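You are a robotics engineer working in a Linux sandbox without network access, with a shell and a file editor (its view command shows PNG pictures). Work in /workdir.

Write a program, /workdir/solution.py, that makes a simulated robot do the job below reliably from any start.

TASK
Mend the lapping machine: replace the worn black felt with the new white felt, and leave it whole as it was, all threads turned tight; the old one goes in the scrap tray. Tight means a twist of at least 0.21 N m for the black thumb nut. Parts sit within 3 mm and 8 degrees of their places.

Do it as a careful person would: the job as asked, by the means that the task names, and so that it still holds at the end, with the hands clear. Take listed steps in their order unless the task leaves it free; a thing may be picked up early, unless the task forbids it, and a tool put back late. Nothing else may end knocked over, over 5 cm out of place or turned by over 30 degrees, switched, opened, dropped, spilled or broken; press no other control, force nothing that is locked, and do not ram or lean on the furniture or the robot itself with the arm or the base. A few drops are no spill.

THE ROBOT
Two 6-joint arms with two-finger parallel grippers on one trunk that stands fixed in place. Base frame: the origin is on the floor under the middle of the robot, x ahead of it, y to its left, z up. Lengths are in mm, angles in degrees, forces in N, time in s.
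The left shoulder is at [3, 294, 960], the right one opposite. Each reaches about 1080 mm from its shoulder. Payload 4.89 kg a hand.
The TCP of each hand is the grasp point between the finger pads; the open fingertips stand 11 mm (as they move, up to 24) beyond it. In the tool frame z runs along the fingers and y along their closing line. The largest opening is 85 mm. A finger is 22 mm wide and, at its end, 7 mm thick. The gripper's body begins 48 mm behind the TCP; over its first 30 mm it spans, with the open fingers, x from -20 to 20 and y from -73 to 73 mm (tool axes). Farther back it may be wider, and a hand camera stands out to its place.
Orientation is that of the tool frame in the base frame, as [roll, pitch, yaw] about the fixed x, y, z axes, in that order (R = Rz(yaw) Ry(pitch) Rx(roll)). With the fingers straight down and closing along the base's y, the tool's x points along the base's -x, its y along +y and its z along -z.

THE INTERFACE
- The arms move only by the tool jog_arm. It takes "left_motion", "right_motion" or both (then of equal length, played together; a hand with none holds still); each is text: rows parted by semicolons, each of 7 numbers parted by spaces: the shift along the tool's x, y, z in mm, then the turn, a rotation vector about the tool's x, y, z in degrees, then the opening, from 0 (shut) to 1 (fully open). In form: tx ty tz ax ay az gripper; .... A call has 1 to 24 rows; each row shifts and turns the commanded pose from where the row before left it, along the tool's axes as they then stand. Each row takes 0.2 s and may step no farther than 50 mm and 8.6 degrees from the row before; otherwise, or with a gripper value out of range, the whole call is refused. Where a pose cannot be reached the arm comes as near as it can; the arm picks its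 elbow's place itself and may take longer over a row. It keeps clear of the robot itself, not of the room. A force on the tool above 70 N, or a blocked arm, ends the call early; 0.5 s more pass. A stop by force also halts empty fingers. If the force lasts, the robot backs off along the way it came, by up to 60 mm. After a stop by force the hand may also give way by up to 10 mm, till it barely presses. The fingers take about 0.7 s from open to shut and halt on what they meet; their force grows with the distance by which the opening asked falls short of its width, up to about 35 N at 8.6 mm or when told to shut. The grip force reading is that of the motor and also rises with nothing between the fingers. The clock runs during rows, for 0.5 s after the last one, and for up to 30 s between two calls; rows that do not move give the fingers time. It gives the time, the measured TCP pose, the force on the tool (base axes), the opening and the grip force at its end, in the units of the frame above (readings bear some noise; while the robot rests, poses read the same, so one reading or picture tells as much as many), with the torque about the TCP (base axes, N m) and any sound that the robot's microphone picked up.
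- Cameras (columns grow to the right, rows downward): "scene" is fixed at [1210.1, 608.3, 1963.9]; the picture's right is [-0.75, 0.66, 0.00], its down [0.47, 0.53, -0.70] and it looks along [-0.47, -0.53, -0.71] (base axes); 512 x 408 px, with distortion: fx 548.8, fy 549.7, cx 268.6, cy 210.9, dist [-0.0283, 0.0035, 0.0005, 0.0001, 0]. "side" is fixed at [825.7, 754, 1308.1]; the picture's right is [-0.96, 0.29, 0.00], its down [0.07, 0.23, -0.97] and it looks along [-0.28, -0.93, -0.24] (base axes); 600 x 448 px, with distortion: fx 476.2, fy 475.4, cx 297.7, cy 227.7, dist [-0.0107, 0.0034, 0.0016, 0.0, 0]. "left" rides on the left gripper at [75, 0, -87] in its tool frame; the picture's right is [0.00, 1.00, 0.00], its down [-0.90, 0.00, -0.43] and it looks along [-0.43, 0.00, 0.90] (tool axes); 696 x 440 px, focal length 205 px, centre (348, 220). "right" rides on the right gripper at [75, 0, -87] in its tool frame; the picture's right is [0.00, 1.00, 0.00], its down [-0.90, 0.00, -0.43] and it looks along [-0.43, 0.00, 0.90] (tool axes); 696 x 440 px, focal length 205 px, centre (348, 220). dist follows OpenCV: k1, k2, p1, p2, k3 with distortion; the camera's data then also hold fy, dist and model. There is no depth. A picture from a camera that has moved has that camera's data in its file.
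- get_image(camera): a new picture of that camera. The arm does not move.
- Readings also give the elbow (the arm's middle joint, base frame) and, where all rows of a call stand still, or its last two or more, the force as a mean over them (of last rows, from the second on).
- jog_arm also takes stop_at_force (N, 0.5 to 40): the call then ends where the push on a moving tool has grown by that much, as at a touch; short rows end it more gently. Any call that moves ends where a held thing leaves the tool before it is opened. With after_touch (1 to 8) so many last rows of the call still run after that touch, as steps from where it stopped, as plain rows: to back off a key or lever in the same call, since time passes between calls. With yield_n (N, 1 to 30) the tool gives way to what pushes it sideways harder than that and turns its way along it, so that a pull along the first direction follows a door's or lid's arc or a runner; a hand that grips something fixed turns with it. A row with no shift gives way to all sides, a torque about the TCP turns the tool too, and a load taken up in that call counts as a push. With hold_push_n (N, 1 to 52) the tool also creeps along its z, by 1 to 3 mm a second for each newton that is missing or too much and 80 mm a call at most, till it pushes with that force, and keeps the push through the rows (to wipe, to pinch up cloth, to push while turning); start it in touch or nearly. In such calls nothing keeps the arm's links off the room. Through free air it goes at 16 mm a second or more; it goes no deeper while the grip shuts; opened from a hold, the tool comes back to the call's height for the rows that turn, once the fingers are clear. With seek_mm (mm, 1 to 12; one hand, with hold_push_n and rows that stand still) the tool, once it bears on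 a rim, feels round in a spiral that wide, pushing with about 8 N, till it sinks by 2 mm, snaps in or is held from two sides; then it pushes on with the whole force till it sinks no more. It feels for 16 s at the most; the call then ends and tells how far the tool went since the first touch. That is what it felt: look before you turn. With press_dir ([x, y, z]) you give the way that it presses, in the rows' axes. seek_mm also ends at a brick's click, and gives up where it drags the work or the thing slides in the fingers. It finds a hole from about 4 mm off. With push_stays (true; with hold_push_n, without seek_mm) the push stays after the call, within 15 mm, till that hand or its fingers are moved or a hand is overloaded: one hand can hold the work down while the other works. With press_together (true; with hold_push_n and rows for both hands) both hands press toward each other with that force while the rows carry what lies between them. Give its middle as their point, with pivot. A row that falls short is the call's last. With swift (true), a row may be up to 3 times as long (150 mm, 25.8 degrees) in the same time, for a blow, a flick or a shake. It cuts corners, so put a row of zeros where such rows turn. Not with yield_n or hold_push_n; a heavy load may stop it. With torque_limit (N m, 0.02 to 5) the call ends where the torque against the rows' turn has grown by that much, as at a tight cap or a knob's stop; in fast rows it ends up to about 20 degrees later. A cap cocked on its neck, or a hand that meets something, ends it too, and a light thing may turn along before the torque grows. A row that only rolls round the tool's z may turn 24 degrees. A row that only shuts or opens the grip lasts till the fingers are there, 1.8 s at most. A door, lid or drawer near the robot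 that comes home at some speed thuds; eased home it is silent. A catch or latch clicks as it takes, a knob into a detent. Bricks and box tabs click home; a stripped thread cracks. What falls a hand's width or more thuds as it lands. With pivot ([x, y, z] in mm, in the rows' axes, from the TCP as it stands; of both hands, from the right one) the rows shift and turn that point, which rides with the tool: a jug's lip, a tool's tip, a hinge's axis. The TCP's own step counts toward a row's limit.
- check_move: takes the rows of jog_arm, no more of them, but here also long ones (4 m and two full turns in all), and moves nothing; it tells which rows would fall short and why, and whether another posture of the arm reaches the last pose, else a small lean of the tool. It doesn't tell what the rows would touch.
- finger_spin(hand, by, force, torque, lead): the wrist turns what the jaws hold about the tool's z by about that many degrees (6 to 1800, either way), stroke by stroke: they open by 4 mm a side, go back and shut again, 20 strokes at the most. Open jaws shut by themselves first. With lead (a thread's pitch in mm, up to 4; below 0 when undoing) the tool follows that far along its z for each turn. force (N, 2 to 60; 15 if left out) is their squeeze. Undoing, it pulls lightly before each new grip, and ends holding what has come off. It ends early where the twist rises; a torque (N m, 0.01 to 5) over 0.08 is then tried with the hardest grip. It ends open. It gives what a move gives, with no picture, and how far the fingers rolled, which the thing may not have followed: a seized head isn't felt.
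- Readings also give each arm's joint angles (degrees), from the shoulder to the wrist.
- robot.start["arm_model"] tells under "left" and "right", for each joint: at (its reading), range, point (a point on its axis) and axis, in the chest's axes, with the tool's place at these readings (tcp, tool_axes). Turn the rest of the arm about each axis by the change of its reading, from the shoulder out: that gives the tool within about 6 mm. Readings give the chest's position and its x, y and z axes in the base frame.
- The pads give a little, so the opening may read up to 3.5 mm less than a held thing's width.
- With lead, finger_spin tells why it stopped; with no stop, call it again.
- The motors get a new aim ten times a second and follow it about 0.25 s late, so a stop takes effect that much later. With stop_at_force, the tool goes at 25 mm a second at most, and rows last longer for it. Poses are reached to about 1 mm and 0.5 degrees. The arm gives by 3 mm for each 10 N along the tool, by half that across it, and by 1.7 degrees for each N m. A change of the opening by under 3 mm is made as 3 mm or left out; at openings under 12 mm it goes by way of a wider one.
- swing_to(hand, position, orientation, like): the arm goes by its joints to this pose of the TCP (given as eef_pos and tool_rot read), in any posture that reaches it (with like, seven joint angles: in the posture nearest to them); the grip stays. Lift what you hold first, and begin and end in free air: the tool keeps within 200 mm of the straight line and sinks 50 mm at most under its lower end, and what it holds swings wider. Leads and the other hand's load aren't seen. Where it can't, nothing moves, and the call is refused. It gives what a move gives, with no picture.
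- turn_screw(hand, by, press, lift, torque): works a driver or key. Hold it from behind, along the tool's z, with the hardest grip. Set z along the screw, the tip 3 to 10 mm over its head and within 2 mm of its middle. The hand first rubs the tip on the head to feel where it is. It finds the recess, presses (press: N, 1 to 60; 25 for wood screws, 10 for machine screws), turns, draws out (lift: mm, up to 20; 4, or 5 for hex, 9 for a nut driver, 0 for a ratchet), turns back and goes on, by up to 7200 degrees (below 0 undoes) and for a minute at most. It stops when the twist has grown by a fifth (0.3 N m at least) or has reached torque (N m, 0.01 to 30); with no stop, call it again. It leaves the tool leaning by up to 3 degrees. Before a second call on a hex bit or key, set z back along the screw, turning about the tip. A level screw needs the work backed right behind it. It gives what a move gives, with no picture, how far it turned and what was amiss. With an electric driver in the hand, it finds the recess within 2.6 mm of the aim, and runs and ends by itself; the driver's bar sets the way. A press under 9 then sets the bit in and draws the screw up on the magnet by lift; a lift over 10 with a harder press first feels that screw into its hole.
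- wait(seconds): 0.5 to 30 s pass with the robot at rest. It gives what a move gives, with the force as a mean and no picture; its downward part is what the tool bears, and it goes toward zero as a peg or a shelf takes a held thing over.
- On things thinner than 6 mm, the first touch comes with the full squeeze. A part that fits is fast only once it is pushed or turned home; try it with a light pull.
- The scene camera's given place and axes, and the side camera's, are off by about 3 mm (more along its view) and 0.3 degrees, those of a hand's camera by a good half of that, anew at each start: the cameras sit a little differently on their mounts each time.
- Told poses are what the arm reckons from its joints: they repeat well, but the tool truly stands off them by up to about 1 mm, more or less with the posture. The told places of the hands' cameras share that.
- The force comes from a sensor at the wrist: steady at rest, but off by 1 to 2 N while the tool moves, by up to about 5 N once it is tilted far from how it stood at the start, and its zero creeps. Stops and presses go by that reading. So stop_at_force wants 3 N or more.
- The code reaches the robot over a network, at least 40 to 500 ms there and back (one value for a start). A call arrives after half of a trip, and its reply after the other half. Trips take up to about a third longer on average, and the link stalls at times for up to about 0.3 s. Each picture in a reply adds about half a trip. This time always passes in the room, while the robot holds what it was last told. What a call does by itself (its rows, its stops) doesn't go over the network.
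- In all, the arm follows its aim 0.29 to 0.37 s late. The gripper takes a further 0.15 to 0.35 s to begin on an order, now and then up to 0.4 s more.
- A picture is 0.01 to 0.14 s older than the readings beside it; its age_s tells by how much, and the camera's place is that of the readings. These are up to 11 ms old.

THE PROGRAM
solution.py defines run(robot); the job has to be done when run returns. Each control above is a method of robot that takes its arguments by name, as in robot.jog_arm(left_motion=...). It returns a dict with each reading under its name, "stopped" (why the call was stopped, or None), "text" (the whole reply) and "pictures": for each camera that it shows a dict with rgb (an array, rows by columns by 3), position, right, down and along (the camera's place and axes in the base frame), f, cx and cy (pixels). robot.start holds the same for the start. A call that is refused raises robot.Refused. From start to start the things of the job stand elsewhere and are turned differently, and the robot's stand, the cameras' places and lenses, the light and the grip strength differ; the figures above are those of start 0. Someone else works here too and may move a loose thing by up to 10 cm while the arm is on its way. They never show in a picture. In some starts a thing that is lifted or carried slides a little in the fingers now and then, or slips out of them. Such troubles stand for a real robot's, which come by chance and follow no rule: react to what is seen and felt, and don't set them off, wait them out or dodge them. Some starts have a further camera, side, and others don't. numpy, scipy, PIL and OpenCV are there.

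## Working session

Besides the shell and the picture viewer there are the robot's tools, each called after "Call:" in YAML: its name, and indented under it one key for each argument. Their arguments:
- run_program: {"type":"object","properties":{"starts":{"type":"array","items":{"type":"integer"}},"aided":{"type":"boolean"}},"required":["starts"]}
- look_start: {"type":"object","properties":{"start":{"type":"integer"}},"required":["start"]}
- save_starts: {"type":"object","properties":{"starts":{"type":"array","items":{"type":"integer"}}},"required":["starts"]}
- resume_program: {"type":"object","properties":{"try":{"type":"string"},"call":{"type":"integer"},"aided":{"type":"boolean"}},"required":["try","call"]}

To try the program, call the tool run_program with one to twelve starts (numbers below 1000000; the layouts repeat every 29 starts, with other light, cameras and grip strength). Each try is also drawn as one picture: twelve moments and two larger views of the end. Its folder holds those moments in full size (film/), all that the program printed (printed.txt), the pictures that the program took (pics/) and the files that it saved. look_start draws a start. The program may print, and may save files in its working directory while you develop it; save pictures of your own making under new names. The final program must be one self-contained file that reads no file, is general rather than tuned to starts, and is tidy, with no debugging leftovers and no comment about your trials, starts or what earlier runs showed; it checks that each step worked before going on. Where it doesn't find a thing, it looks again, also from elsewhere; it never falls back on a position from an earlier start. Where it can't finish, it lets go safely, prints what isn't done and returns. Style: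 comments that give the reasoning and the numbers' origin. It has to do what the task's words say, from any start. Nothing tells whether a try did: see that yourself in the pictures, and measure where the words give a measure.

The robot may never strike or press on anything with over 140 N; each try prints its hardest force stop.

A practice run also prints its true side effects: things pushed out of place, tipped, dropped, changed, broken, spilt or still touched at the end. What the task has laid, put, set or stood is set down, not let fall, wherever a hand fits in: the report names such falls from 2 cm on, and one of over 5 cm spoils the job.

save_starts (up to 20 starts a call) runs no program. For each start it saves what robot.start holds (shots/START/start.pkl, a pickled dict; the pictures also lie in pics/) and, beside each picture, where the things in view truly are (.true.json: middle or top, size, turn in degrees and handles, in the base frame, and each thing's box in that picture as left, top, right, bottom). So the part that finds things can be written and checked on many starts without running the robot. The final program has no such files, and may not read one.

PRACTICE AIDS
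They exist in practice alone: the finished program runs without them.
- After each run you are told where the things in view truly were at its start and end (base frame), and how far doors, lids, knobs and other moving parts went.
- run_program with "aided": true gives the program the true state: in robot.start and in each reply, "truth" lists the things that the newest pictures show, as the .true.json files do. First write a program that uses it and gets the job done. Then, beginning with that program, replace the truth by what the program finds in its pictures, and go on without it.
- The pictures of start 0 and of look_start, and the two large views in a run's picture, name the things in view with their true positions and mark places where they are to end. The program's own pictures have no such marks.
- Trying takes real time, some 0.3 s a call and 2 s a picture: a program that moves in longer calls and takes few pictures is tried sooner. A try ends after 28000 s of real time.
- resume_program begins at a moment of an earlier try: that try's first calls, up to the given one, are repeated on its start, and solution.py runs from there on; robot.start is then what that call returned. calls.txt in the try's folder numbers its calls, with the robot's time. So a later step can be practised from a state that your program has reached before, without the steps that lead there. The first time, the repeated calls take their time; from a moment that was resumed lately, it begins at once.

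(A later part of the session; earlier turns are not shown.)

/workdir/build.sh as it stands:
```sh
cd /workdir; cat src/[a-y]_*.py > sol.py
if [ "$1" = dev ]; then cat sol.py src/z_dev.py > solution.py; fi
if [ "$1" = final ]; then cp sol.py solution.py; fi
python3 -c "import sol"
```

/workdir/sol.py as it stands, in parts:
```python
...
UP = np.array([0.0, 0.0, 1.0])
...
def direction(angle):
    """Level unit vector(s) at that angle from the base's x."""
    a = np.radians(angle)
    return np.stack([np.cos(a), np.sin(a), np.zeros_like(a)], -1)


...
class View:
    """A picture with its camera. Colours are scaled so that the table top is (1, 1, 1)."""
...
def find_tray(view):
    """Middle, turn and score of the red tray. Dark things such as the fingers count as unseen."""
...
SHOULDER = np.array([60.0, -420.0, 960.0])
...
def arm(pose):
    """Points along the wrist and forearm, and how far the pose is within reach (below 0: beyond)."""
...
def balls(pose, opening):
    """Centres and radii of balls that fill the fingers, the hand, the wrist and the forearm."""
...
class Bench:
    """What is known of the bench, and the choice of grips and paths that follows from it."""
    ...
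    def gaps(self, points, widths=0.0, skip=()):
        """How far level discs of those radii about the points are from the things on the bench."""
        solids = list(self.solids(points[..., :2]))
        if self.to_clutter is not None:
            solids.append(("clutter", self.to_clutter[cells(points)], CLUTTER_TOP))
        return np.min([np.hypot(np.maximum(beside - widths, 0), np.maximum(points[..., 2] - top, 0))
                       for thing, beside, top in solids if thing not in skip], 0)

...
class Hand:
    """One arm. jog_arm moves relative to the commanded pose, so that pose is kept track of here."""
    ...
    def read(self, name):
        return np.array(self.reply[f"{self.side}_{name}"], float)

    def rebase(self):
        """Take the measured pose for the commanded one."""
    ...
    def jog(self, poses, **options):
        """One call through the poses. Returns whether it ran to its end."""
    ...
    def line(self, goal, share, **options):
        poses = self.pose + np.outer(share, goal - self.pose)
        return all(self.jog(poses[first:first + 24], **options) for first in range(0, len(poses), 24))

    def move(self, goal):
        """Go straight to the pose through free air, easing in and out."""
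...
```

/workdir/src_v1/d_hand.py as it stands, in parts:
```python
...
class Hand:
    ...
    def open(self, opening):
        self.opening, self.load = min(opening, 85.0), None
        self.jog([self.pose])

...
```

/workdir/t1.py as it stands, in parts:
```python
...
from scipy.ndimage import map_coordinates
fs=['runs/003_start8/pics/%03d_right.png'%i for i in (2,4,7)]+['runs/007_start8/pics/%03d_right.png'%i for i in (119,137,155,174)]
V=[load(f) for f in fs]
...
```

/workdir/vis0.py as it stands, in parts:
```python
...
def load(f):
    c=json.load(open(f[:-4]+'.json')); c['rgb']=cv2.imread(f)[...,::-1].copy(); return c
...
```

View /workdir/runs/024_start103/film.png

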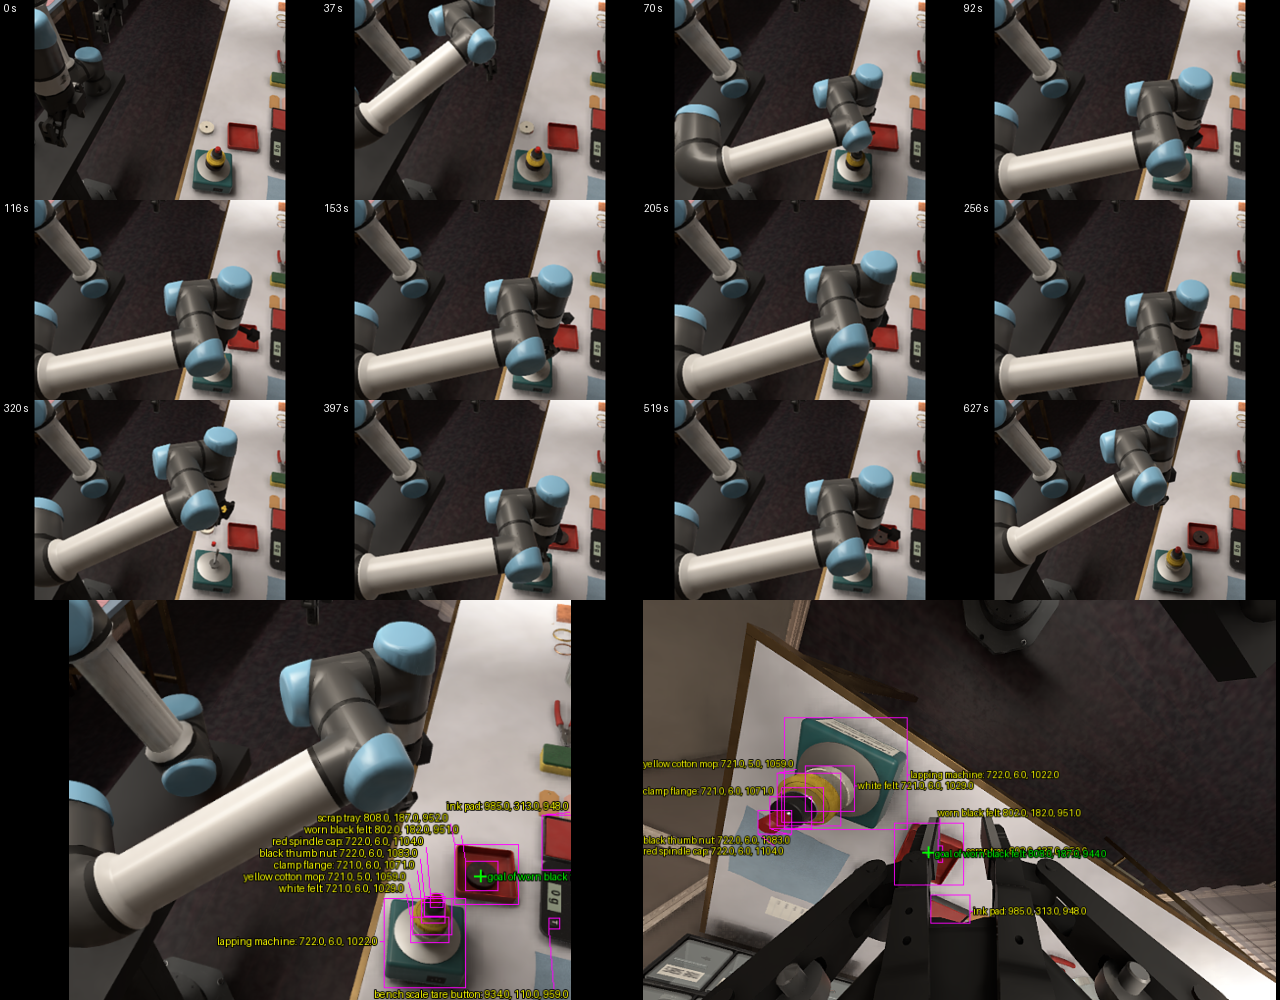

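```bash
cd /workdir && cp solution.py final_v3.py && sh build.sh dev
```

```text
(no output)
```

Call:
run_program:
  starts: [103,110]
  aided: true

```text
start 103: the program ran to its end; ended at 627 s after 323 calls; force stops 0; side effects: none; picture: runs/025_start103/film.png
truly, at the start (base frame, mm): lapping machine middle [721.0, 6.0, 1022.0], turned -83.0 degrees; white felt middle [669.0, 196.0, 947.0], turned -88.0 degrees; brass spacer middle [721.0, 6.0, 1044.0], turned -83.0 degrees; yellow cotton mop middle [721.0, 6.0, 1059.0], turned -83.0 degrees; clamp flange middle [721.0, 6.0, 1071.0], turned -83.0 degrees; black thumb nut middle [721.0, 6.0, 1083.0], turned -83.0 degrees; red spindle cap middle [721.0, 6.0, 1104.0], turned -83.0 degrees; worn black felt middle [721.0, 6.0, 1029.0], turned -83.0 degrees; scrap tray top [808.0, 187.0, 944.0], turned 98.0 degrees
truly, at the end (base frame, mm): lapping machine middle [721.0, 6.0, 1022.0], turned -83.0 degrees; white felt middle [721.0, 5.0, 1029.0], turned -101.0 degrees; brass spacer middle [721.0, 6.0, 1044.0], turned -72.0 degrees; yellow cotton mop middle [721.0, 6.0, 1059.0], turned -88.0 degrees; clamp flange middle [721.0, 6.0, 1071.0], turned -82.0 degrees; black thumb nut middle [721.0, 6.0, 1083.0], turned 172.0 degrees; red spindle cap middle [721.0, 6.0, 1104.0], turned -83.0 degrees; worn black felt middle [796.0, 184.0, 951.0], turned -64.0 degrees; scrap tray top [808.0, 187.0, 944.0], turned 98.0 degrees; scrap tray middle [808.0, 187.0, 952.0], turned 98.0 degrees; bench scale tare button middle [934.0, 110.0, 959.0], slid to -0.0 (shut 0.0, open 2.0); ink pad middle [985.0, 313.0, 948.0], turned -90.0 degrees
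truly, parts that move: bench scale tare button slides from 0 (shut) to 2 (open) mm: -0 at the start, -0 to -0 on the way, -0 at the end
the yellow cotton mop is not where it was; looking again
calls 323

start 110: the program ran to its end; ended at 652 s after 310 calls; force stops 0; side effects: none; picture: runs/025_start110/film.png
truly, at the start (base frame, mm): lapping machine middle [698.0, -60.0, 1022.0], turned -66.0 degrees; white felt middle [678.0, 65.0, 947.0], turned -101.0 degrees; brass spacer middle [698.0, -60.0, 1044.0], turned -66.0 degrees; yellow cotton mop middle [698.0, -60.0, 1059.0], turned -66.0 degrees; clamp flange middle [698.0, -60.0, 1071.0], turned -66.0 degrees; black thumb nut middle [698.0, -60.0, 1083.0], turned -66.0 degrees; red spindle cap middle [698.0, -60.0, 1104.0], turned -66.0 degrees; worn black felt middle [698.0, -60.0, 1029.0], turned -66.0 degrees; scrap tray top [715.0, 233.0, 944.0], turned -75.0 degrees
truly, at the end (base frame, mm): lapping machine middle [698.0, -60.0, 1022.0], turned -66.0 degrees; white felt middle [699.0, -60.0, 1029.0], turned -68.0 degrees; brass spacer middle [699.0, -60.0, 1044.0], turned -66.0 degrees; yellow cotton mop middle [698.0, -60.0, 1059.0], turned -65.0 degrees; clamp flange middle [699.0, -60.0, 1071.0], turned -66.0 degrees; black thumb nut middle [698.0, -60.0, 1083.0], turned -169.0 degrees; red spindle cap middle [698.0, -60.0, 1104.0], turned -63.0 degrees; worn black felt middle [718.0, 235.0, 951.0], turned -38.0 degrees; scrap tray top [715.0, 233.0, 944.0], turned -75.0 degrees; scrap tray middle [715.0, 233.0, 952.0], turned -75.0 degrees; bench scale tare button middle [834.0, 60.0, 959.0], slid to -0.0 (shut 0.0, open 2.0); bench scale middle [920.0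, 115.0, 949.0], turned -90.0 degrees; ink pad middle [885.0, 263.0, 948.0], turned -90.0 degrees; polishing cloth middle [908.0, -97.0, 941.0], its own corners [[808.0, 6.0, 941.0], [802.0, -191.0, 941.0], [1001.0, -197.0, 941.0], [1007.0, 0.0, 941.0]], 100% lying open; tan leather gift tag middle [825.0, 365.0, 941.0], turned -90.0 degrees
truly, parts that move: bench scale tare button slides from 0 (shut) to 2 (open) mm: -0 at the start, -0 to -0 on the way, -0 at the end
calls 310
```

```bash
cd /workdir && python3 - <<'EOF'
import json,glob
for s in (103,110):
    calls=[l.split() for l in open(f'runs/024_start{s}/calls.txt')]
    print(s)
    for f in sorted(glob.glob(f'runs/024_start{s}/pics/*_right.json')):
        d=json.load(open(f)); n=int(f.split('/')[-1][:3])
        if (s==103 and 135<n<200) or (s==110 and n>200): print(' ',n,calls[n-1][1],[round(x) for x in d['position']],[round(x,2) for x in d['along']])
EOF
grep -n -A22 "^> scrap" runs/025_start103/log.txt | cut -c1-220 | head -40
```

```text
103
  143 272.1 [768, -117, 1094] [0.42, 0.1, -0.9]
  147 276.8 [617, -38, 1183] [0.76, 0.32, -0.56]
  160 304.3 [634, 228, 1044] [0.64, 0.52, -0.57]
  164 312.4 [653, -24, 1236] [0.4, 0.17, -0.9]
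  177 340.5 [638, -182, 1096] [0.25, 0.35, -0.9]
  181 345.0 [618, -38, 1184] [0.76, 0.32, -0.57]
  189 357.3 [710, 111, 1047] [0.62, 0.55, -0.56]
  191 367.5 [704, 123, 1048] [0.7, 0.43, -0.57]
  199 384.1 [607, 40, 1241] [0.38, 0.21, -0.9]
110
  206 426.8 [590, -97, 1184] [0.78, 0.26, -0.57]
  216 446.4 [690, -140, 1096] [0.4, -0.17, -0.9]
  223 469.7 [626, -85, 1236] [0.41, 0.14, -0.9]
  233 502.2 [526, 22, 1091] [0.36, 0.22, -0.9]
  241 520.6 [627, -85, 1231] [0.41, 0.14, -0.9]
  251 537.5 [547, -157, 1094] [0.42, 0.1, -0.9]
  258 551.5 [545, -157, 1241] [0.42, 0.1, -0.9]
  260 556.0 [638, -66, 1241] [-0.11, -0.42, -0.9]
  264 562.9 [672, -192, 1241] [-0.3, 0.31, -0.9]
  266 565.9 [545, 25, 1242] [0.37, 0.22, -0.9]
  271 580.9 [639, -57, 1122] [-0.11, -0.41, -0.9]
  275 589.3 [547, -150, 1091] [0.42, 0.11, -0.9]
  279 594.3 [673, -183, 1141] [-0.3, 0.31, -0.9]
  284 615.5 [545, -150, 1094] [0.42, 0.11, -0.9]
  291 640.1 [627, -85, 1233] [0.41, 0.13, -0.9]
  301 667.5 [509, -87, 1095] [0.4, 0.16, -0.9]
  308 679.6 [626, -85, 1234] [0.41, 0.14, -0.9]
  321 704.7 [546, -158, 1094] [0.42, 0.1, -0.9]
  324 711.4 [546, -158, 1242] [0.42, 0.1, -0.9]
  326 716.1 [640, -67, 1241] [-0.12, -0.41, -0.9]
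  330 728.0 [672, -193, 1242] [-0.3, 0.31, -0.9]
  332 730.9 [545, 26, 1241] [0.37, 0.22, -0.9]
  336 740.9 [640, -68, 1122] [-0.12, -0.41, -0.9]
  341 753.6 [546, -158, 1091] [0.42, 0.1, -0.9]
  345 764.2 [672, -193, 1131] [-0.31, 0.31, -0.9]
  349 771.8 [546, -158, 1095] [0.42, 0.11, -0.9]
  357 782.4 [627, -85, 1234] [0.41, 0.14, -0.9]
305:> scrap worn
306-  = route [ 717.64    3.99 1146.04   22.95   30.  ] [ 792.58  181.   1010.04   41.28   30.  ] 58 (worn [ 8.08  0.   23.1 ] 30.00) -> ([ 723.3    40.82 1150.39   26.47   30.  ] [ 739.58   67.41 1138.67   30.89   30.  
307-   #154 t306 r3  [723.0, 40.9, 1150.3] j6 -1 F [2.5, 0.0, -1.8] Mz 0.09 w 57.7  
308-   #155 t307 r3  [739.5, 67.6, 1138.4] j6 -5 F [1.5, 0.3, -2.1] Mz 0.07 w 57.7  
309-   #156 t310 r7  [792.6, 181.2, 1010.4] j6 -10 F [2.4, 0.8, -2.0] Mz 0.09 w 57.7  
310-   #157 look right
311-      TRUE worn black felt [796.0, 185.0, 993.0] yaw -64.0 tilt 0
312-  = find_tray -> ([810. 186.] 5.00 0.62) (1.6s)
313-> set_down worn [792.58 181.   968.04  41.28  30.  ]
314-   #158 t313 r7 {'stop_at_force': 7} [792.8, 181.4, 980.1] j6 -10 F [1.4, 0.7, -1.7] Mz 0.06 w 57.7  
315-   #159 t316 r9 {'stop_at_force': 4.5} [792.3, 180.3, 967.8] j6 -10 F [3.4, 1.3, 0.2] Mz 0.08 w 57.7 hand): the force on the tool changed by as muc 
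316-   #160 t317 r1  [792.3, 180.4, 967.9] j6 -10 F [3.0, 1.6, -0.8] Mz 0.07 w 72.4  
317-   #161 t319 r3  [792.1, 180.9, 1009.7] j6 -10 F [2.3, 0.9, -1.4] Mz 0.06 w 72.4  
318-   #162 look right
319-      TRUE worn black felt [796.0, 184.0, 951.0] yaw -64.0 tilt 0
320-  = find_round worn [796. 184. 944.] 12 -> ([798.6 184.9 944. ] 0.45) (0.0s)
321-> bring white fit
322-> pick white
323-  = route [ 792.34  180.95 1009.87   41.32   30.  ] [ 666.33  191.31 1006.04   36.28   30.  ] 72 None -> ([ 666.33  191.31 1006.04   36.28   30.  ]) (0.0s)
324-   #163 t321 r5  [666.4, 191.0, 1006.3] j6 -0 F [2.5, 0.9, -0.9] Mz 0.08 w 72.4  
325-   #164 look right
326-  = find_round white [670. 194. 940.] 12 -> ([671.9 196.7 940. ] 0.54) (0.0s)
327-> grip white [668.23 194.01 964.04  36.28  30.  ]
--
599:> scrap_is_in_tray
600-  = route [ 722.1    5.7 1148.    22.9    0.3] [ 672.23   79.28 1154.     29.43    0.  ] 30 None -> ([ 714.28    8.89 1156.29   25.32    0.38] [ 673.92   74.8  1157.65   27.43    0.45] [ 672.23   79.28 1154.     29.4
601-   #319 t622 r2  [714.5, 8.9, 1155.5] j6 -2 F [0.3, -1.2, -0.3] Mz -0.02 w 29.7  
602-   #320 t623 r4  [673.9, 74.4, 1157.9] j6 2 F [0.9, -1.2, 0.5] Mz -0.01 w 29.7  
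603-   #321 t624 r1  [672.5, 79.5, 1153.9] j6 0 F [0.6, -0.6, 1.1] Mz 0.01 w 29.7  
604-   #322 look right
605-      TRUE red spindle cap [721.0, 6.0, 1104.0] yaw -83.0 tilt 0
606-  = find_tray -> ([804. 186.] 10.00 0.47) (1.1s)
607-  = find_round worn [808. 190. 944.] 30 -> ([791.8 182.2 944. ] 0.50) (0.0s)
608-  = scrap_is_in_tray -> True (2.1s)
609-> leave
610-> back_off
611-> let_go
612-  = route [ 672.36   79.39 1153.95   29.37    0.05] [ 618.85  134.06 1154.     34.95    0.  ] 30 None -> ([ 618.85  134.06 1154.     34.95    0.  ]) (0.0s)
613-   #323 t627 r4  [618.6, 133.9, 1154.0] j6 -0 F [0.2, -0.9, 0.5] Mz -0.01 w 29.7  Traceback (most recent call last):
  File "<stdin>", line 7, in <module>
IndexError: list index out of range
```

```bash
cd /workdir && sed -n 140,205p runs/024_start103/calls.txt | tr '\n' ';' | sed 's/ s jog_arm//g; s/ s get_image/ L/g'; echo; ls runs/024_start103/pics/*right.png | sed 's/.*\///; s/_right.png//' | tr '\n' ' '; python3 - <<'EOF'
import cv2,numpy as np
ims=[cv2.resize(cv2.imread(f'/workdir/runs/024_start103/pics/{n}_right.png'),(464,293)) for n in (143,147,160,164,177,181,189,191,199)]
cv2.imwrite('/workdir/v/m.png',np.vstack([np.hstack(ims[i:i+3]) for i in (0,3,6)]))
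EOF
```

```text
140 265.8;141 267.6;142 269.7;143 272.1;144 273.4;145 274.7;146 274.8 L;147 276.8;148 278.6;149 280.5;150 280.6 L;151 285.4;152 287.5;153 292.5;154 294.6;155 295.9;156 298.0;157 298.1 L;158 300.9;159 301.0 L;160 304.3;161 306.8;162 308.3;163 310.0;164 312.4;165 313.5;166 313.6 L;167 320.5;168 320.5 L;169 324.3;170 328.5;171 330.6;172 330.7 L;173 333.9;174 336.4;175 337.9;176 339.2;177 340.5;178 340.6 L;179 342.4;180 342.4 L;181 345.0;182 347.0;183 348.3;184 351.2;185 352.3;186 353.5;187 353.5 L;188 356.2;189 357.3;190 366.0;191 367.5;192 368.8;193 373.7;194 376.2;195 378.2;196 379.9;197 380.0 L;198 382.6;199 384.1;200 385.5;201 387.9;202 390.0;203 391.5;204 391.6 L;205 394.2;
000 004 008 012 015 020 023 028 043 048 125 130 143 147 160 164 177 181 189 191 199 202 206 213 215 222 234 241 251 259 270 277 287 294 353 360 369 
```

View /workdir/v/m.png

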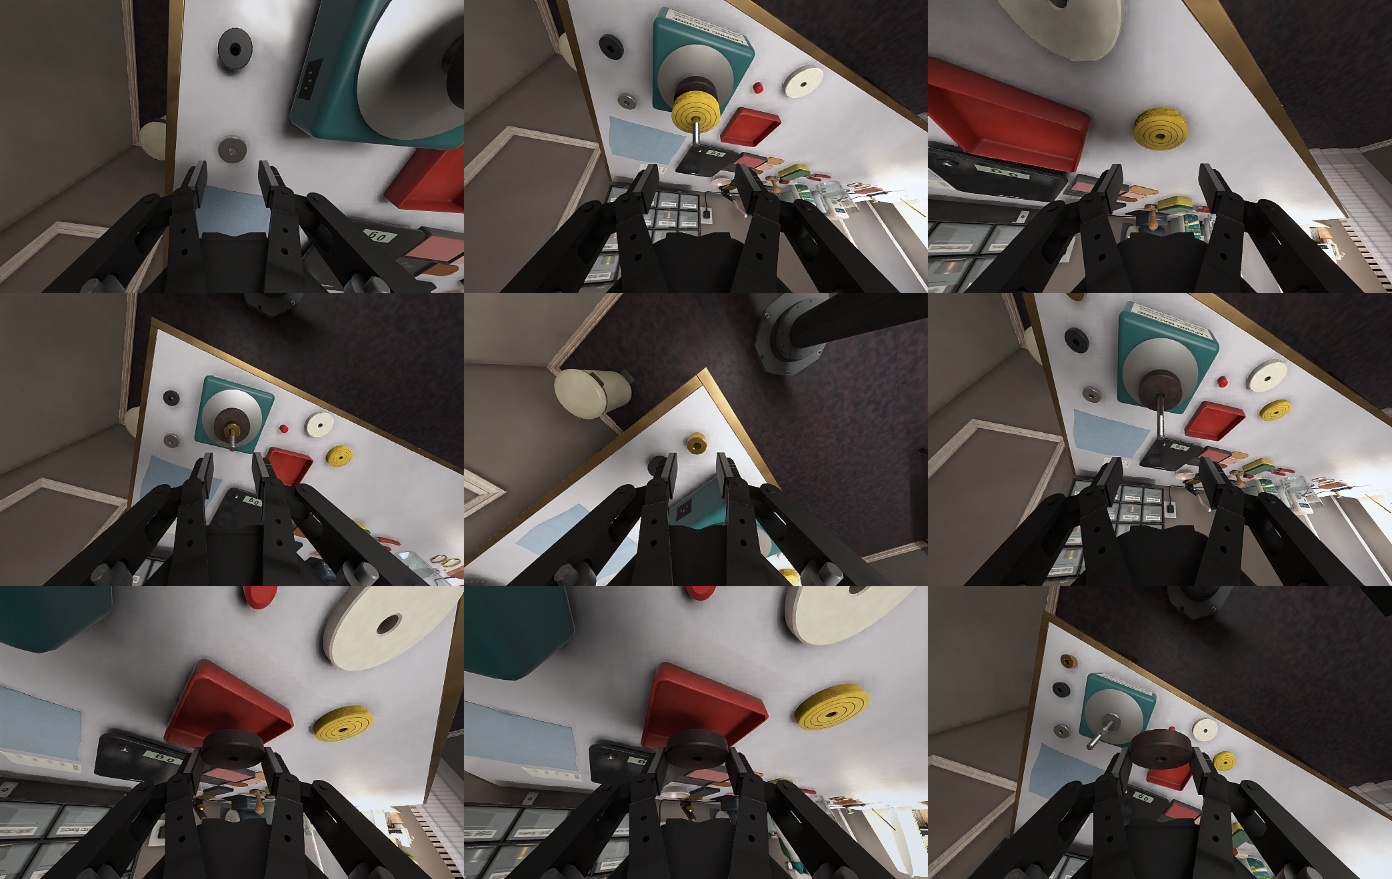

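```bash
cd /workdir && cat > t26.py <<'EOF'
import json,sys,numpy as np,cv2
from sol import *
def load(p):
    d=json.load(open(p+'.json')); d['rgb']=cv2.imread(p+'.png')[...,::-1]; return d
if __name__=='__main__':
  for n in sys.argv[2:]:
    d=load(f'{sys.argv[1]}/pics/{n}_right'); print(n,[round(x) for x in d['position']],find_tray(View(d)))
EOF
python3 t26.py runs/024_start103 015 020 023 189 191 199 202 206 213 215; grep "find_tray" runs/025_start103/log.txt; cat > solution.py <<'EOF'
def run(robot):
    print(robot.start["text"][:700])
EOF
```

```text
015 [657, -23, 1228] (array([808., 186.]), np.float64(10.0), 0.5611580014228821)
020 [559, 91, 1242] (array([808., 188.]), np.float64(10.0), 0.9388220310211182)
023 [431, 190, 1241] (array([810., 188.]), np.float64(10.0), 0.9352055191993713)
189 [710, 111, 1047] (array([810., 188.]), np.float64(10.0), 0.6032703518867493)
191 [704, 123, 1048] (array([810., 186.]), np.float64(10.0), 0.6001244783401489)
199 [607, 40, 1241] (array([810., 188.]), np.float64(5.0), 0.5225483775138855)
202 [674, 151, 1241] (array([808., 186.]), np.float64(10.0), 0.9816657900810242)
206 [718, 110, 1048] (array([810., 186.]), np.float64(5.0), 0.6277703642845154)
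213 [717, 110, 1046] (array([810., 188.]), np.float64(10.0), 0.6710878014564514)
215 [579, 128, 1043] (array([810., 188.]), np.float64(10.0), 0.4951598644256592)
  = find_tray -> ([804. 184.] 5.00 0.92) (1.2s)
  = find_tray -> ([802. 188.] 10.00 0.91) (1.2s)
  = find_tray -> ([810. 186.] 5.00 0.62) (1.6s)
  = find_tray -> ([802. 192.] 10.00 0.47) (1.8s)
  = find_tray -> ([808. 190.] 5.00 0.77) (1.3s)
  = find_tray -> ([804. 186.] 10.00 0.47) (1.1s)
```

Call:
resume_program:
  try: "024_start103"
  call: 161

```text
start 103: the program ran to its end; ended at 307 s after 0 calls; force stops 0; side effects: lm machine is still touched; lm worn is still touched; picture: runs/026_start103/film.png
truly, at the start (base frame, mm): lapping machine middle [721.0, 6.0, 1022.0], turned -83.0 degrees; white felt middle [669.0, 196.0, 947.0], turned -88.0 degrees; brass spacer middle [721.0, 6.0, 1044.0], turned -83.0 degrees; yellow cotton mop middle [721.0, 6.0, 1059.0], turned -83.0 degrees; clamp flange middle [721.0, 6.0, 1071.0], turned -83.0 degrees; black thumb nut middle [721.0, 6.0, 1083.0], turned -83.0 degrees; red spindle cap middle [721.0, 6.0, 1104.0], turned -83.0 degrees; worn black felt middle [721.0, 6.0, 1029.0], turned -83.0 degrees; scrap tray top [808.0, 187.0, 944.0], turned 98.0 degrees
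truly, at the end (base frame, mm): lapping machine middle [721.0, 6.0, 1022.0], turned -83.0 degrees; white felt middle [669.0, 196.0, 947.0], turned -88.0 degrees; brass spacer middle [679.0, -120.0, 948.0], turned -51.0 degrees; yellow cotton mop middle [719.0, 299.0, 947.0], turned -65.0 degrees; clamp flange middle [839.0, -100.0, 945.0], turned -92.0 degrees; black thumb nut middle [740.0, -120.0, 947.0], turned -133.0 degrees; red spindle cap middle [708.0, 129.0, 948.0], turned -54.0 degrees; worn black felt middle [801.0, 180.0, 968.0], turned -74.0 degrees; scrap tray top [808.0, 187.0, 944.0], turned 98.0 degrees; scrap tray middle [808.0, 187.0, 952.0], turned 98.0 degrees; bench scale tare button middle [934.0, 110.0, 959.0], slid to -0.0 (shut 0.0, open 2.0); ink pad middle [985.0, 313.0, 948.0], turned -90.0 degrees; bench scale middle [1020.0, 165.0, 949.0], turned -90.0 degrees; tan leather gift tag middle [925.0, 415.0, 941.0], turned -90.0 degrees; pink leather gift tag middle [977.0, 415.0, 941.0], turned -90.0 degrees; polishing cloth middle [1008.0, -47.0, 941.0], its own corners [[908.0, 56.0, 941.0], [902.0, -141.0, 941.0], [1101.0, -147.0, 941.0], [1107.0, 50.0, 941.0]], 100% lying open
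truly, parts that move: bench scale tare button slides from 0 (shut) to 2 (open) mm: -0 at the start, -0 to -0 on the way, -0 at the end
time_s: 306.8
left_eef_pos: [397.5, 479.0, 1280.7]
left_tool_rot: [-180.0, 0.3, -180.0]
left_ft_force: [0.2, -0.4, -0.4]
left_moment: [0.05, 0.02, -0.01]
left_width: 85.0
left_finger_force: 0.0
left_joint angles: [-32.9, -19.2, 0.0, 85.1, 66.0, 89.9, -32.9]
left_elbow: [-53.9, 338.1, 1360.9]
right_eef_pos: [797.3, 177.6, 985.6]
right_tool_rot: [-179.8, 31.5, -148.9]
right_ft_force: [2.2, 0.5, -1.1]
right_moment: [0.02, 0.23, 0.09]
right_width: 57.7
right_finger_force: 38.0
right_joint angles: [30.9, 54.3, 0.0, 46.0, 131.6, 90.0, -0.2]
right_elbow: [352.1, -236.7, 1208.0]
right joints allow a turn about the tool's z of: [170.0, -170.0]
the right forearm leant on something, up to 72 N
chest po
```

```bash
cd /workdir && python3 - <<'EOF'
from sol import *
import pickle
np.set_printoptions(precision=1,suppress=True)
pose=np.array([797.3,177.6,985.6,31.1,30])
pts,sl=arm(pose); print(pts,sl)
b=Bench([721,6]); b.housing_yaw=7
c,r=balls(pose,72); g=b.gaps(c)-r; print(g[-6:], g.min())
for p in ([792.58,181.,968.04,41.28,30.],[797.3,177.6,968,31.1,30]):
    c,r=balls(np.array(p),72); print((b.gaps(c)-r)[-6:])
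d=pickle.load(open('shots/0/start.pkl','rb'))
print(d['arm_model']['right'])
print(d['right_joint angles'],d['right_elbow'])
EOF
ls runs/026_start103/film; grep -l "leant" runs/*/log.txt | head
```

```text
[[ 693.7  115.1 1195.2]
 [ 619.4   70.7 1145.2]
 [ 653.8   13.1 1145.2]
 [ 688.1  -44.4 1145.2]
 [ 631.7  -78.1 1155.9]
 [ 575.2 -111.9 1166.6]] 56.0409138956453
[ 84.9  66.6  19.   12.8  72.6 133.1] 12.80803599981931
[ 61.9  50.1   6.   13.7  73.5 122.3]
[ 74.2  61.8  10.9   4.   66.9 121.8]
{'at': [11.2, -9.68, 0.0, 80.22, 70.52, 89.95, 11.26], 'range': [[-170.0, 170.0], [-95.0, 112.0], [0.0, 0.0], [2.0, 164.0], [-66.0, 273.0], [-170.0, 170.0], [-175.0, 175.0]], 'point': [[60.0, -420.0, 0.0], [33.2, -284.6, 0.0], [33.2, -284.6, 0.0], [-11.5, -427.0, 418.9], [351.1, -355.2, 549.6], [326.4, -230.7, 549.6], [424.5, -211.2, 449.5]], 'axis': [[0.0, 0.0, 1.0], [-0.1942, 0.981, 0.0], [0.0, 0.0, 0.0], [-0.1942, 0.981, 0.0], [0.1942, -0.981, 0.0], [-0.981, -0.1942, 0.0004], [-0.0005, 0.0007, -1.0]], 'slides': [False, False, False, False, False, False, False], 'tcp': [424.4, -211.1, 307.5], 'tool_axes': [[-1.0, 0.001, 0.0005], [0.001, 1.0, 0.0007], [-0.0005, 0.0007, -1.0]]}
[11.2, -9.7, 0.0, 80.2, 70.5, 90.0, 11.3] [-12.0, -427.2, 1379.1]
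00_0s.png
01_31s.png
02_53s.png
03_70s.png
04_87s.png
05_104s.png
06_133s.png
07_161s.png
08_194s.png
09_229s.png
10_272s.png
11_307s.png
```

View /workdir/runs/026_start103/film.png

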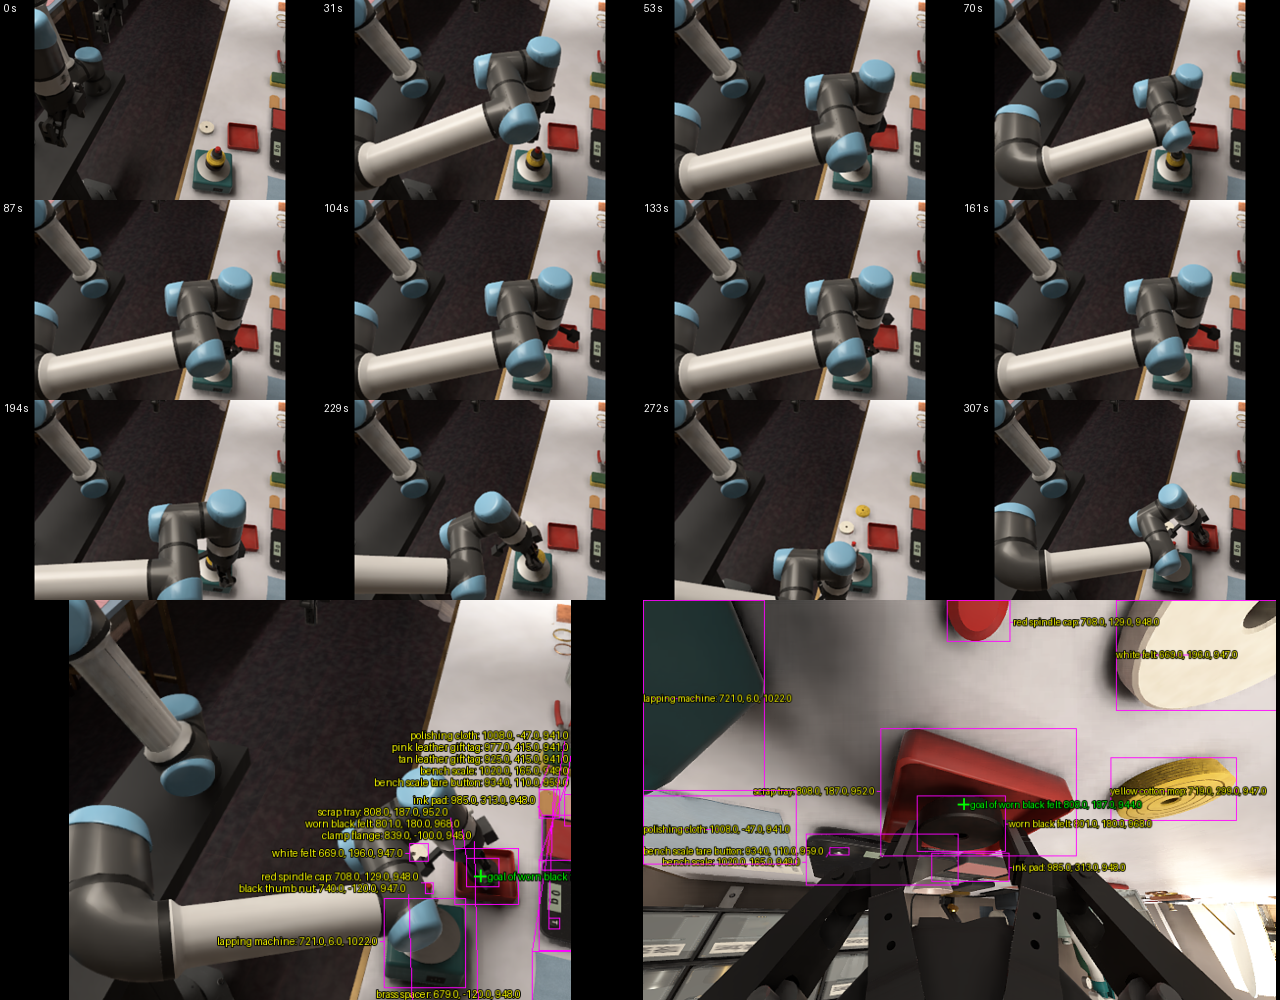

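```bash
cd /workdir && cat > exp_probe.py <<'EOF'

def run(robot):
    import re
    np.set_printoptions(precision=1, suppress=True)
    Hand(robot, "left").move(np.array([400, 480, 1280, 0, 0]))
    h = Hand(robot, "right")
    tip = np.array([721., 6., 1113.]); tilt = 45
    def pose_for(a, l, up):
        # cap lies a ahead and l left of the forearm's end, which is up over it
        off = tip[:2] - SHOULDER[:2]
        hd = np.degrees(np.arctan2(off[1], off[0]) - np.arcsin(l / np.linalg.norm(off)))
        f, lf = direction(hd), direction(hd + 90)
        end = tip - a * f - l * lf + up * UP
        s, c = np.sin(np.radians(tilt)), np.cos(np.radians(tilt))
        return np.r_[end + 134 * lf + (100 * c + 242 * s) * f + (100 * s - 242 * c) * UP, hd, tilt]
    out = open('probe.txt', 'w')
    h.move(np.array([600, 100, 1250, 30, 20]))
    for a, l in [(0,0),(30,0),(55,0),(70,0),(55,26),(0,30),(0,67),(30,67),(55,67),(0,100),(0,134),(-40,134),(-70,134),(0,170),(0,-30),(0,-55),(40,-30),(0,-75),(-40,0),(-40,-35),(-40,35),(-70,0),(-70,45),(-70,-45)]:
        h.move(pose_for(a, l, 110))
        res = None
        for up in np.arange(92, 3, -4.0):
            g = pose_for(a, l, up); h.jog([g])
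            m = [x for x in h.reply['text'].split('\n') if 'leant' in x]
            dev = h.read('eef_pos') - g[:3]
            print(a, l, up, dev, h.read('tool_rot'), m, h.reply['stopped'], file=out, flush=True)
            if m or np.linalg.norm(dev) > 3 or h.reply['stopped']:
                res = (up, m and m[0][4:], dev); break
        print(a, l, res)
        h.rebase(); h.line(pose_for(a, l, 110), np.linspace(0, 1, 5)[1:]); h.rebase()
EOF
cat sol.py exp_probe.py > solution.py
```

```text
(no output)
```

Call:
run_program:
  starts: [103]
  aided: true

```text
start 103: the program crashed; ended at 9 s after 3 calls; force stops 0; side effects: none; picture: runs/027_start103/film.png
truly, at the start (base frame, mm): lapping machine middle [721.0, 6.0, 1022.0], turned -83.0 degrees; white felt middle [669.0, 196.0, 947.0], turned -88.0 degrees; brass spacer middle [721.0, 6.0, 1044.0], turned -83.0 degrees; yellow cotton mop middle [721.0, 6.0, 1059.0], turned -83.0 degrees; clamp flange middle [721.0, 6.0, 1071.0], turned -83.0 degrees; black thumb nut middle [721.0, 6.0, 1083.0], turned -83.0 degrees; red spindle cap middle [721.0, 6.0, 1104.0], turned -83.0 degrees; worn black felt middle [721.0, 6.0, 1029.0], turned -83.0 degrees; scrap tray top [808.0, 187.0, 944.0], turned 98.0 degrees
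truly, at the end (base frame, mm): lapping machine middle [721.0, 6.0, 1022.0], turned -83.0 degrees; white felt middle [669.0, 196.0, 947.0], turned -88.0 degrees; brass spacer middle [721.0, 6.0, 1044.0], turned -83.0 degrees; yellow cotton mop middle [721.0, 6.0, 1059.0], turned -83.0 degrees; clamp flange middle [721.0, 6.0, 1071.0], turned -83.0 degrees; black thumb nut middle [721.0, 6.0, 1083.0], turned -83.0 degrees; red spindle cap middle [721.0, 6.0, 1104.0], turned -83.0 degrees; worn black felt middle [721.0, 6.0, 1029.0], turned -83.0 degrees; scrap tray top [808.0, 187.0, 944.0], turned 98.0 degrees; scrap tray middle [808.0, 187.0, 952.0], turned 98.0 degrees; bench scale tare button middle [934.0, 110.0, 959.0], slid to -0.0 (shut 0.0, open 2.0); ink pad middle [985.0, 313.0, 948.0], turned -90.0 degrees; bench scale middle [1020.0, 165.0, 949.0], turned -90.0 degrees; tan leather gift tag middle [925.0, 415.0, 941.0], turned -90.0 degrees; pink leather gift tag middle [977.0, 415.0, 941.0], turned -90.0 degrees; brown leather gift tag middle [1029.0, 415.0, 941.0], turned -90.0 degrees
truly, parts that move: bench scale tare button slides from 0 (shut) to 2 (open) mm: -0 at the start, -0 to -0 on the way, -0 at the end
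Traceback (most recent call last):
  File "solution.py", line 1447, in run
    h.move(pose_for(a, l, 110))
    ~~~~~~^^^^^^^^^^^^^^^^^^^^^
  File "solution.py", line 857, in move
    raise Trouble(f"the arm did not get through ({self.reply['stopped'] or 'out of reach'})")
<run_path>.Trouble: the arm did not get through (out of reach)
```

```bash
cd /workdir && sed -i 's/\[721., 6., 1113.\]/[668., -266., 1113.]/; s/\[600, 100, 1250, 30, 20\]/[700, -100, 1250, 15, 20]/' exp_probe.py && cat sol.py exp_probe.py > solution.py
```

```text
(no output)
```

Call:
run_program:
  starts: [112]
  aided: true

```text
start 112: the program ran to its end; ended at 522 s after 421 calls; force stops 0; side effects: none; picture: runs/028_start112/film.png
truly, at the start (base frame, mm): lapping machine middle [668.0, -266.0, 1022.0], turned -84.0 degrees; white felt middle [691.0, -91.0, 947.0], turned -92.0 degrees; brass spacer middle [668.0, -266.0, 1044.0], turned -84.0 degrees; yellow cotton mop middle [668.0, -266.0, 1059.0], turned -84.0 degrees; clamp flange middle [668.0, -266.0, 1071.0], turned -84.0 degrees; black thumb nut middle [668.0, -266.0, 1083.0], turned -84.0 degrees; red spindle cap middle [668.0, -266.0, 1104.0], turned -84.0 degrees; worn black felt middle [668.0, -266.0, 1029.0], turned -84.0 degrees; scrap tray top [726.0, 79.0, 944.0], turned -86.0 degrees
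truly, at the end (base frame, mm): lapping machine middle [668.0, -266.0, 1022.0], turned -84.0 degrees; white felt middle [691.0, -91.0, 947.0], turned -92.0 degrees; brass spacer middle [668.0, -266.0, 1044.0], turned -84.0 degrees; yellow cotton mop middle [668.0, -266.0, 1059.0], turned -84.0 degrees; clamp flange middle [668.0, -266.0, 1071.0], turned -84.0 degrees; black thumb nut middle [668.0, -266.0, 1083.0], turned -84.0 degrees; red spindle cap middle [668.0, -266.0, 1104.0], turned -86.0 degrees; worn black felt middle [668.0, -266.0, 1029.0], turned -84.0 degrees; scrap tray top [726.0, 79.0, 944.0], turned -86.0 degrees; bench scale middle [920.0, -35.0, 949.0], turned -90.0 degrees; bench scale tare button middle [834.0, -90.0, 959.0], slid to -0.0 (shut 0.0, open 2.0); ink pad middle [885.0, 113.0, 948.0], turned -90.0 degrees; gold star charm middle [1050.0, 101.0, 945.0], turned -90.0 degrees; gold flower charm middle [1038.0, 122.0, 945.0], turned 150.0 degrees; charm dish middle [1050.0, 115.0, 952.0], turned -90.0 degrees; silver star charm middle [1062.0, 122.0, 945.0], turned 30.0 degrees
truly, parts that move: bench scale tare button slides from 0 (shut) to 2 (open) mm: -0 at the start, -0 to -0 on the way, -0 at the end
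0 0 (np.float64(60.0), 'right forearm leant on something, up to 9 N', array([-0. ,  0.5,  2.4]))
30 0 (np.float64(56.0), 'right forearm leant on something, up to 16 N', array([-0.1,  0.1,  4.5]))
55 0 (np.float64(44.0), 'right forearm leant on something, up to 4 N', array([-0.1,  0.1,  1.1]))
70 0 (np.float64(20.0), 'right forearm leant on something, up to 5 N', array([-0.5,  0.3,  1.2]))
55 26 (np.float64(40.0), 'right forearm leant on something, up to 6 N', array([-0.3, -0.3,  2.7]))
0 30 (np.float64(56.0), 'right forearm leant on something, up to 16 N', array([0.7, 0.1, 3.8]))
0 67 (np.float64(32.0), 'right forearm leant on something, up to 24 N', array([0.4, 0.3, 6.2]))
30 67 (np.float64(24.0), 'right forearm leant on something, up to 10 N', array([-0.2, -0.1,  3. ]))
55 67 None
0 100 (np.float64(40.0), 'right forearm leant on something, up to 18 N', array([-0.8,  0.3,  5.6]))
0 134 (np.float64(52.0), 'right forearm leant on something, up to 11 N', array([-0.7,  0.1,  3. ]))
-40 134 (np.float64(40.0), 'right forearm leant on something, up to 20 N', array([ 0.6, -0.4,  4.2]))
-70 134 None
0 170 (np.float64(28.0), 'right forearm leant on something, up to 9 N', array([-0.8, -0.5,  2.9]))
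0 -30 (np.float64(48.0), 'right forearm leant on something, up to 12 N', array([-0.7,  0.5,  3.7]))
0 -55 (np.float64(16.0), 'right forearm leant on something, up to 8 N', array([-0.4,  1.3,  1.7]))
40 -30 (np.float64(40.0), 'right forearm leant on something, up to 5 N', array([-0.8,  0.1,  2.1]))
0 -75 None
-40 0 (np.float64(48.0), 'right forearm leant on something, up to 17 N', array([-0.6,  0.2,  4. ]))
-40 -35 (np.float64(40.0), 'right forearm leant on something, up to 5 N', array([-0.7, -0.1,  1.2]))
-40 35 (np.float64(40.0), 'right forearm leant on something, up to 21 N', array([-0.4,  0.5,  3.3]))
-70 0 (np.float64(40.0), 'right forearm leant on something, up to 17 N', array([ 0.2, -0.2,  4.2]))
-70 45 (np.float64(16.0), 'right forearm leant on something, up to 8 N', array([-0.4, -0.5,  3.2]))
-70 -45 (np.float64(28.0), 'right forearm leant on something, up to 4 N', array([0.8, 0.4, 1.1]))
```

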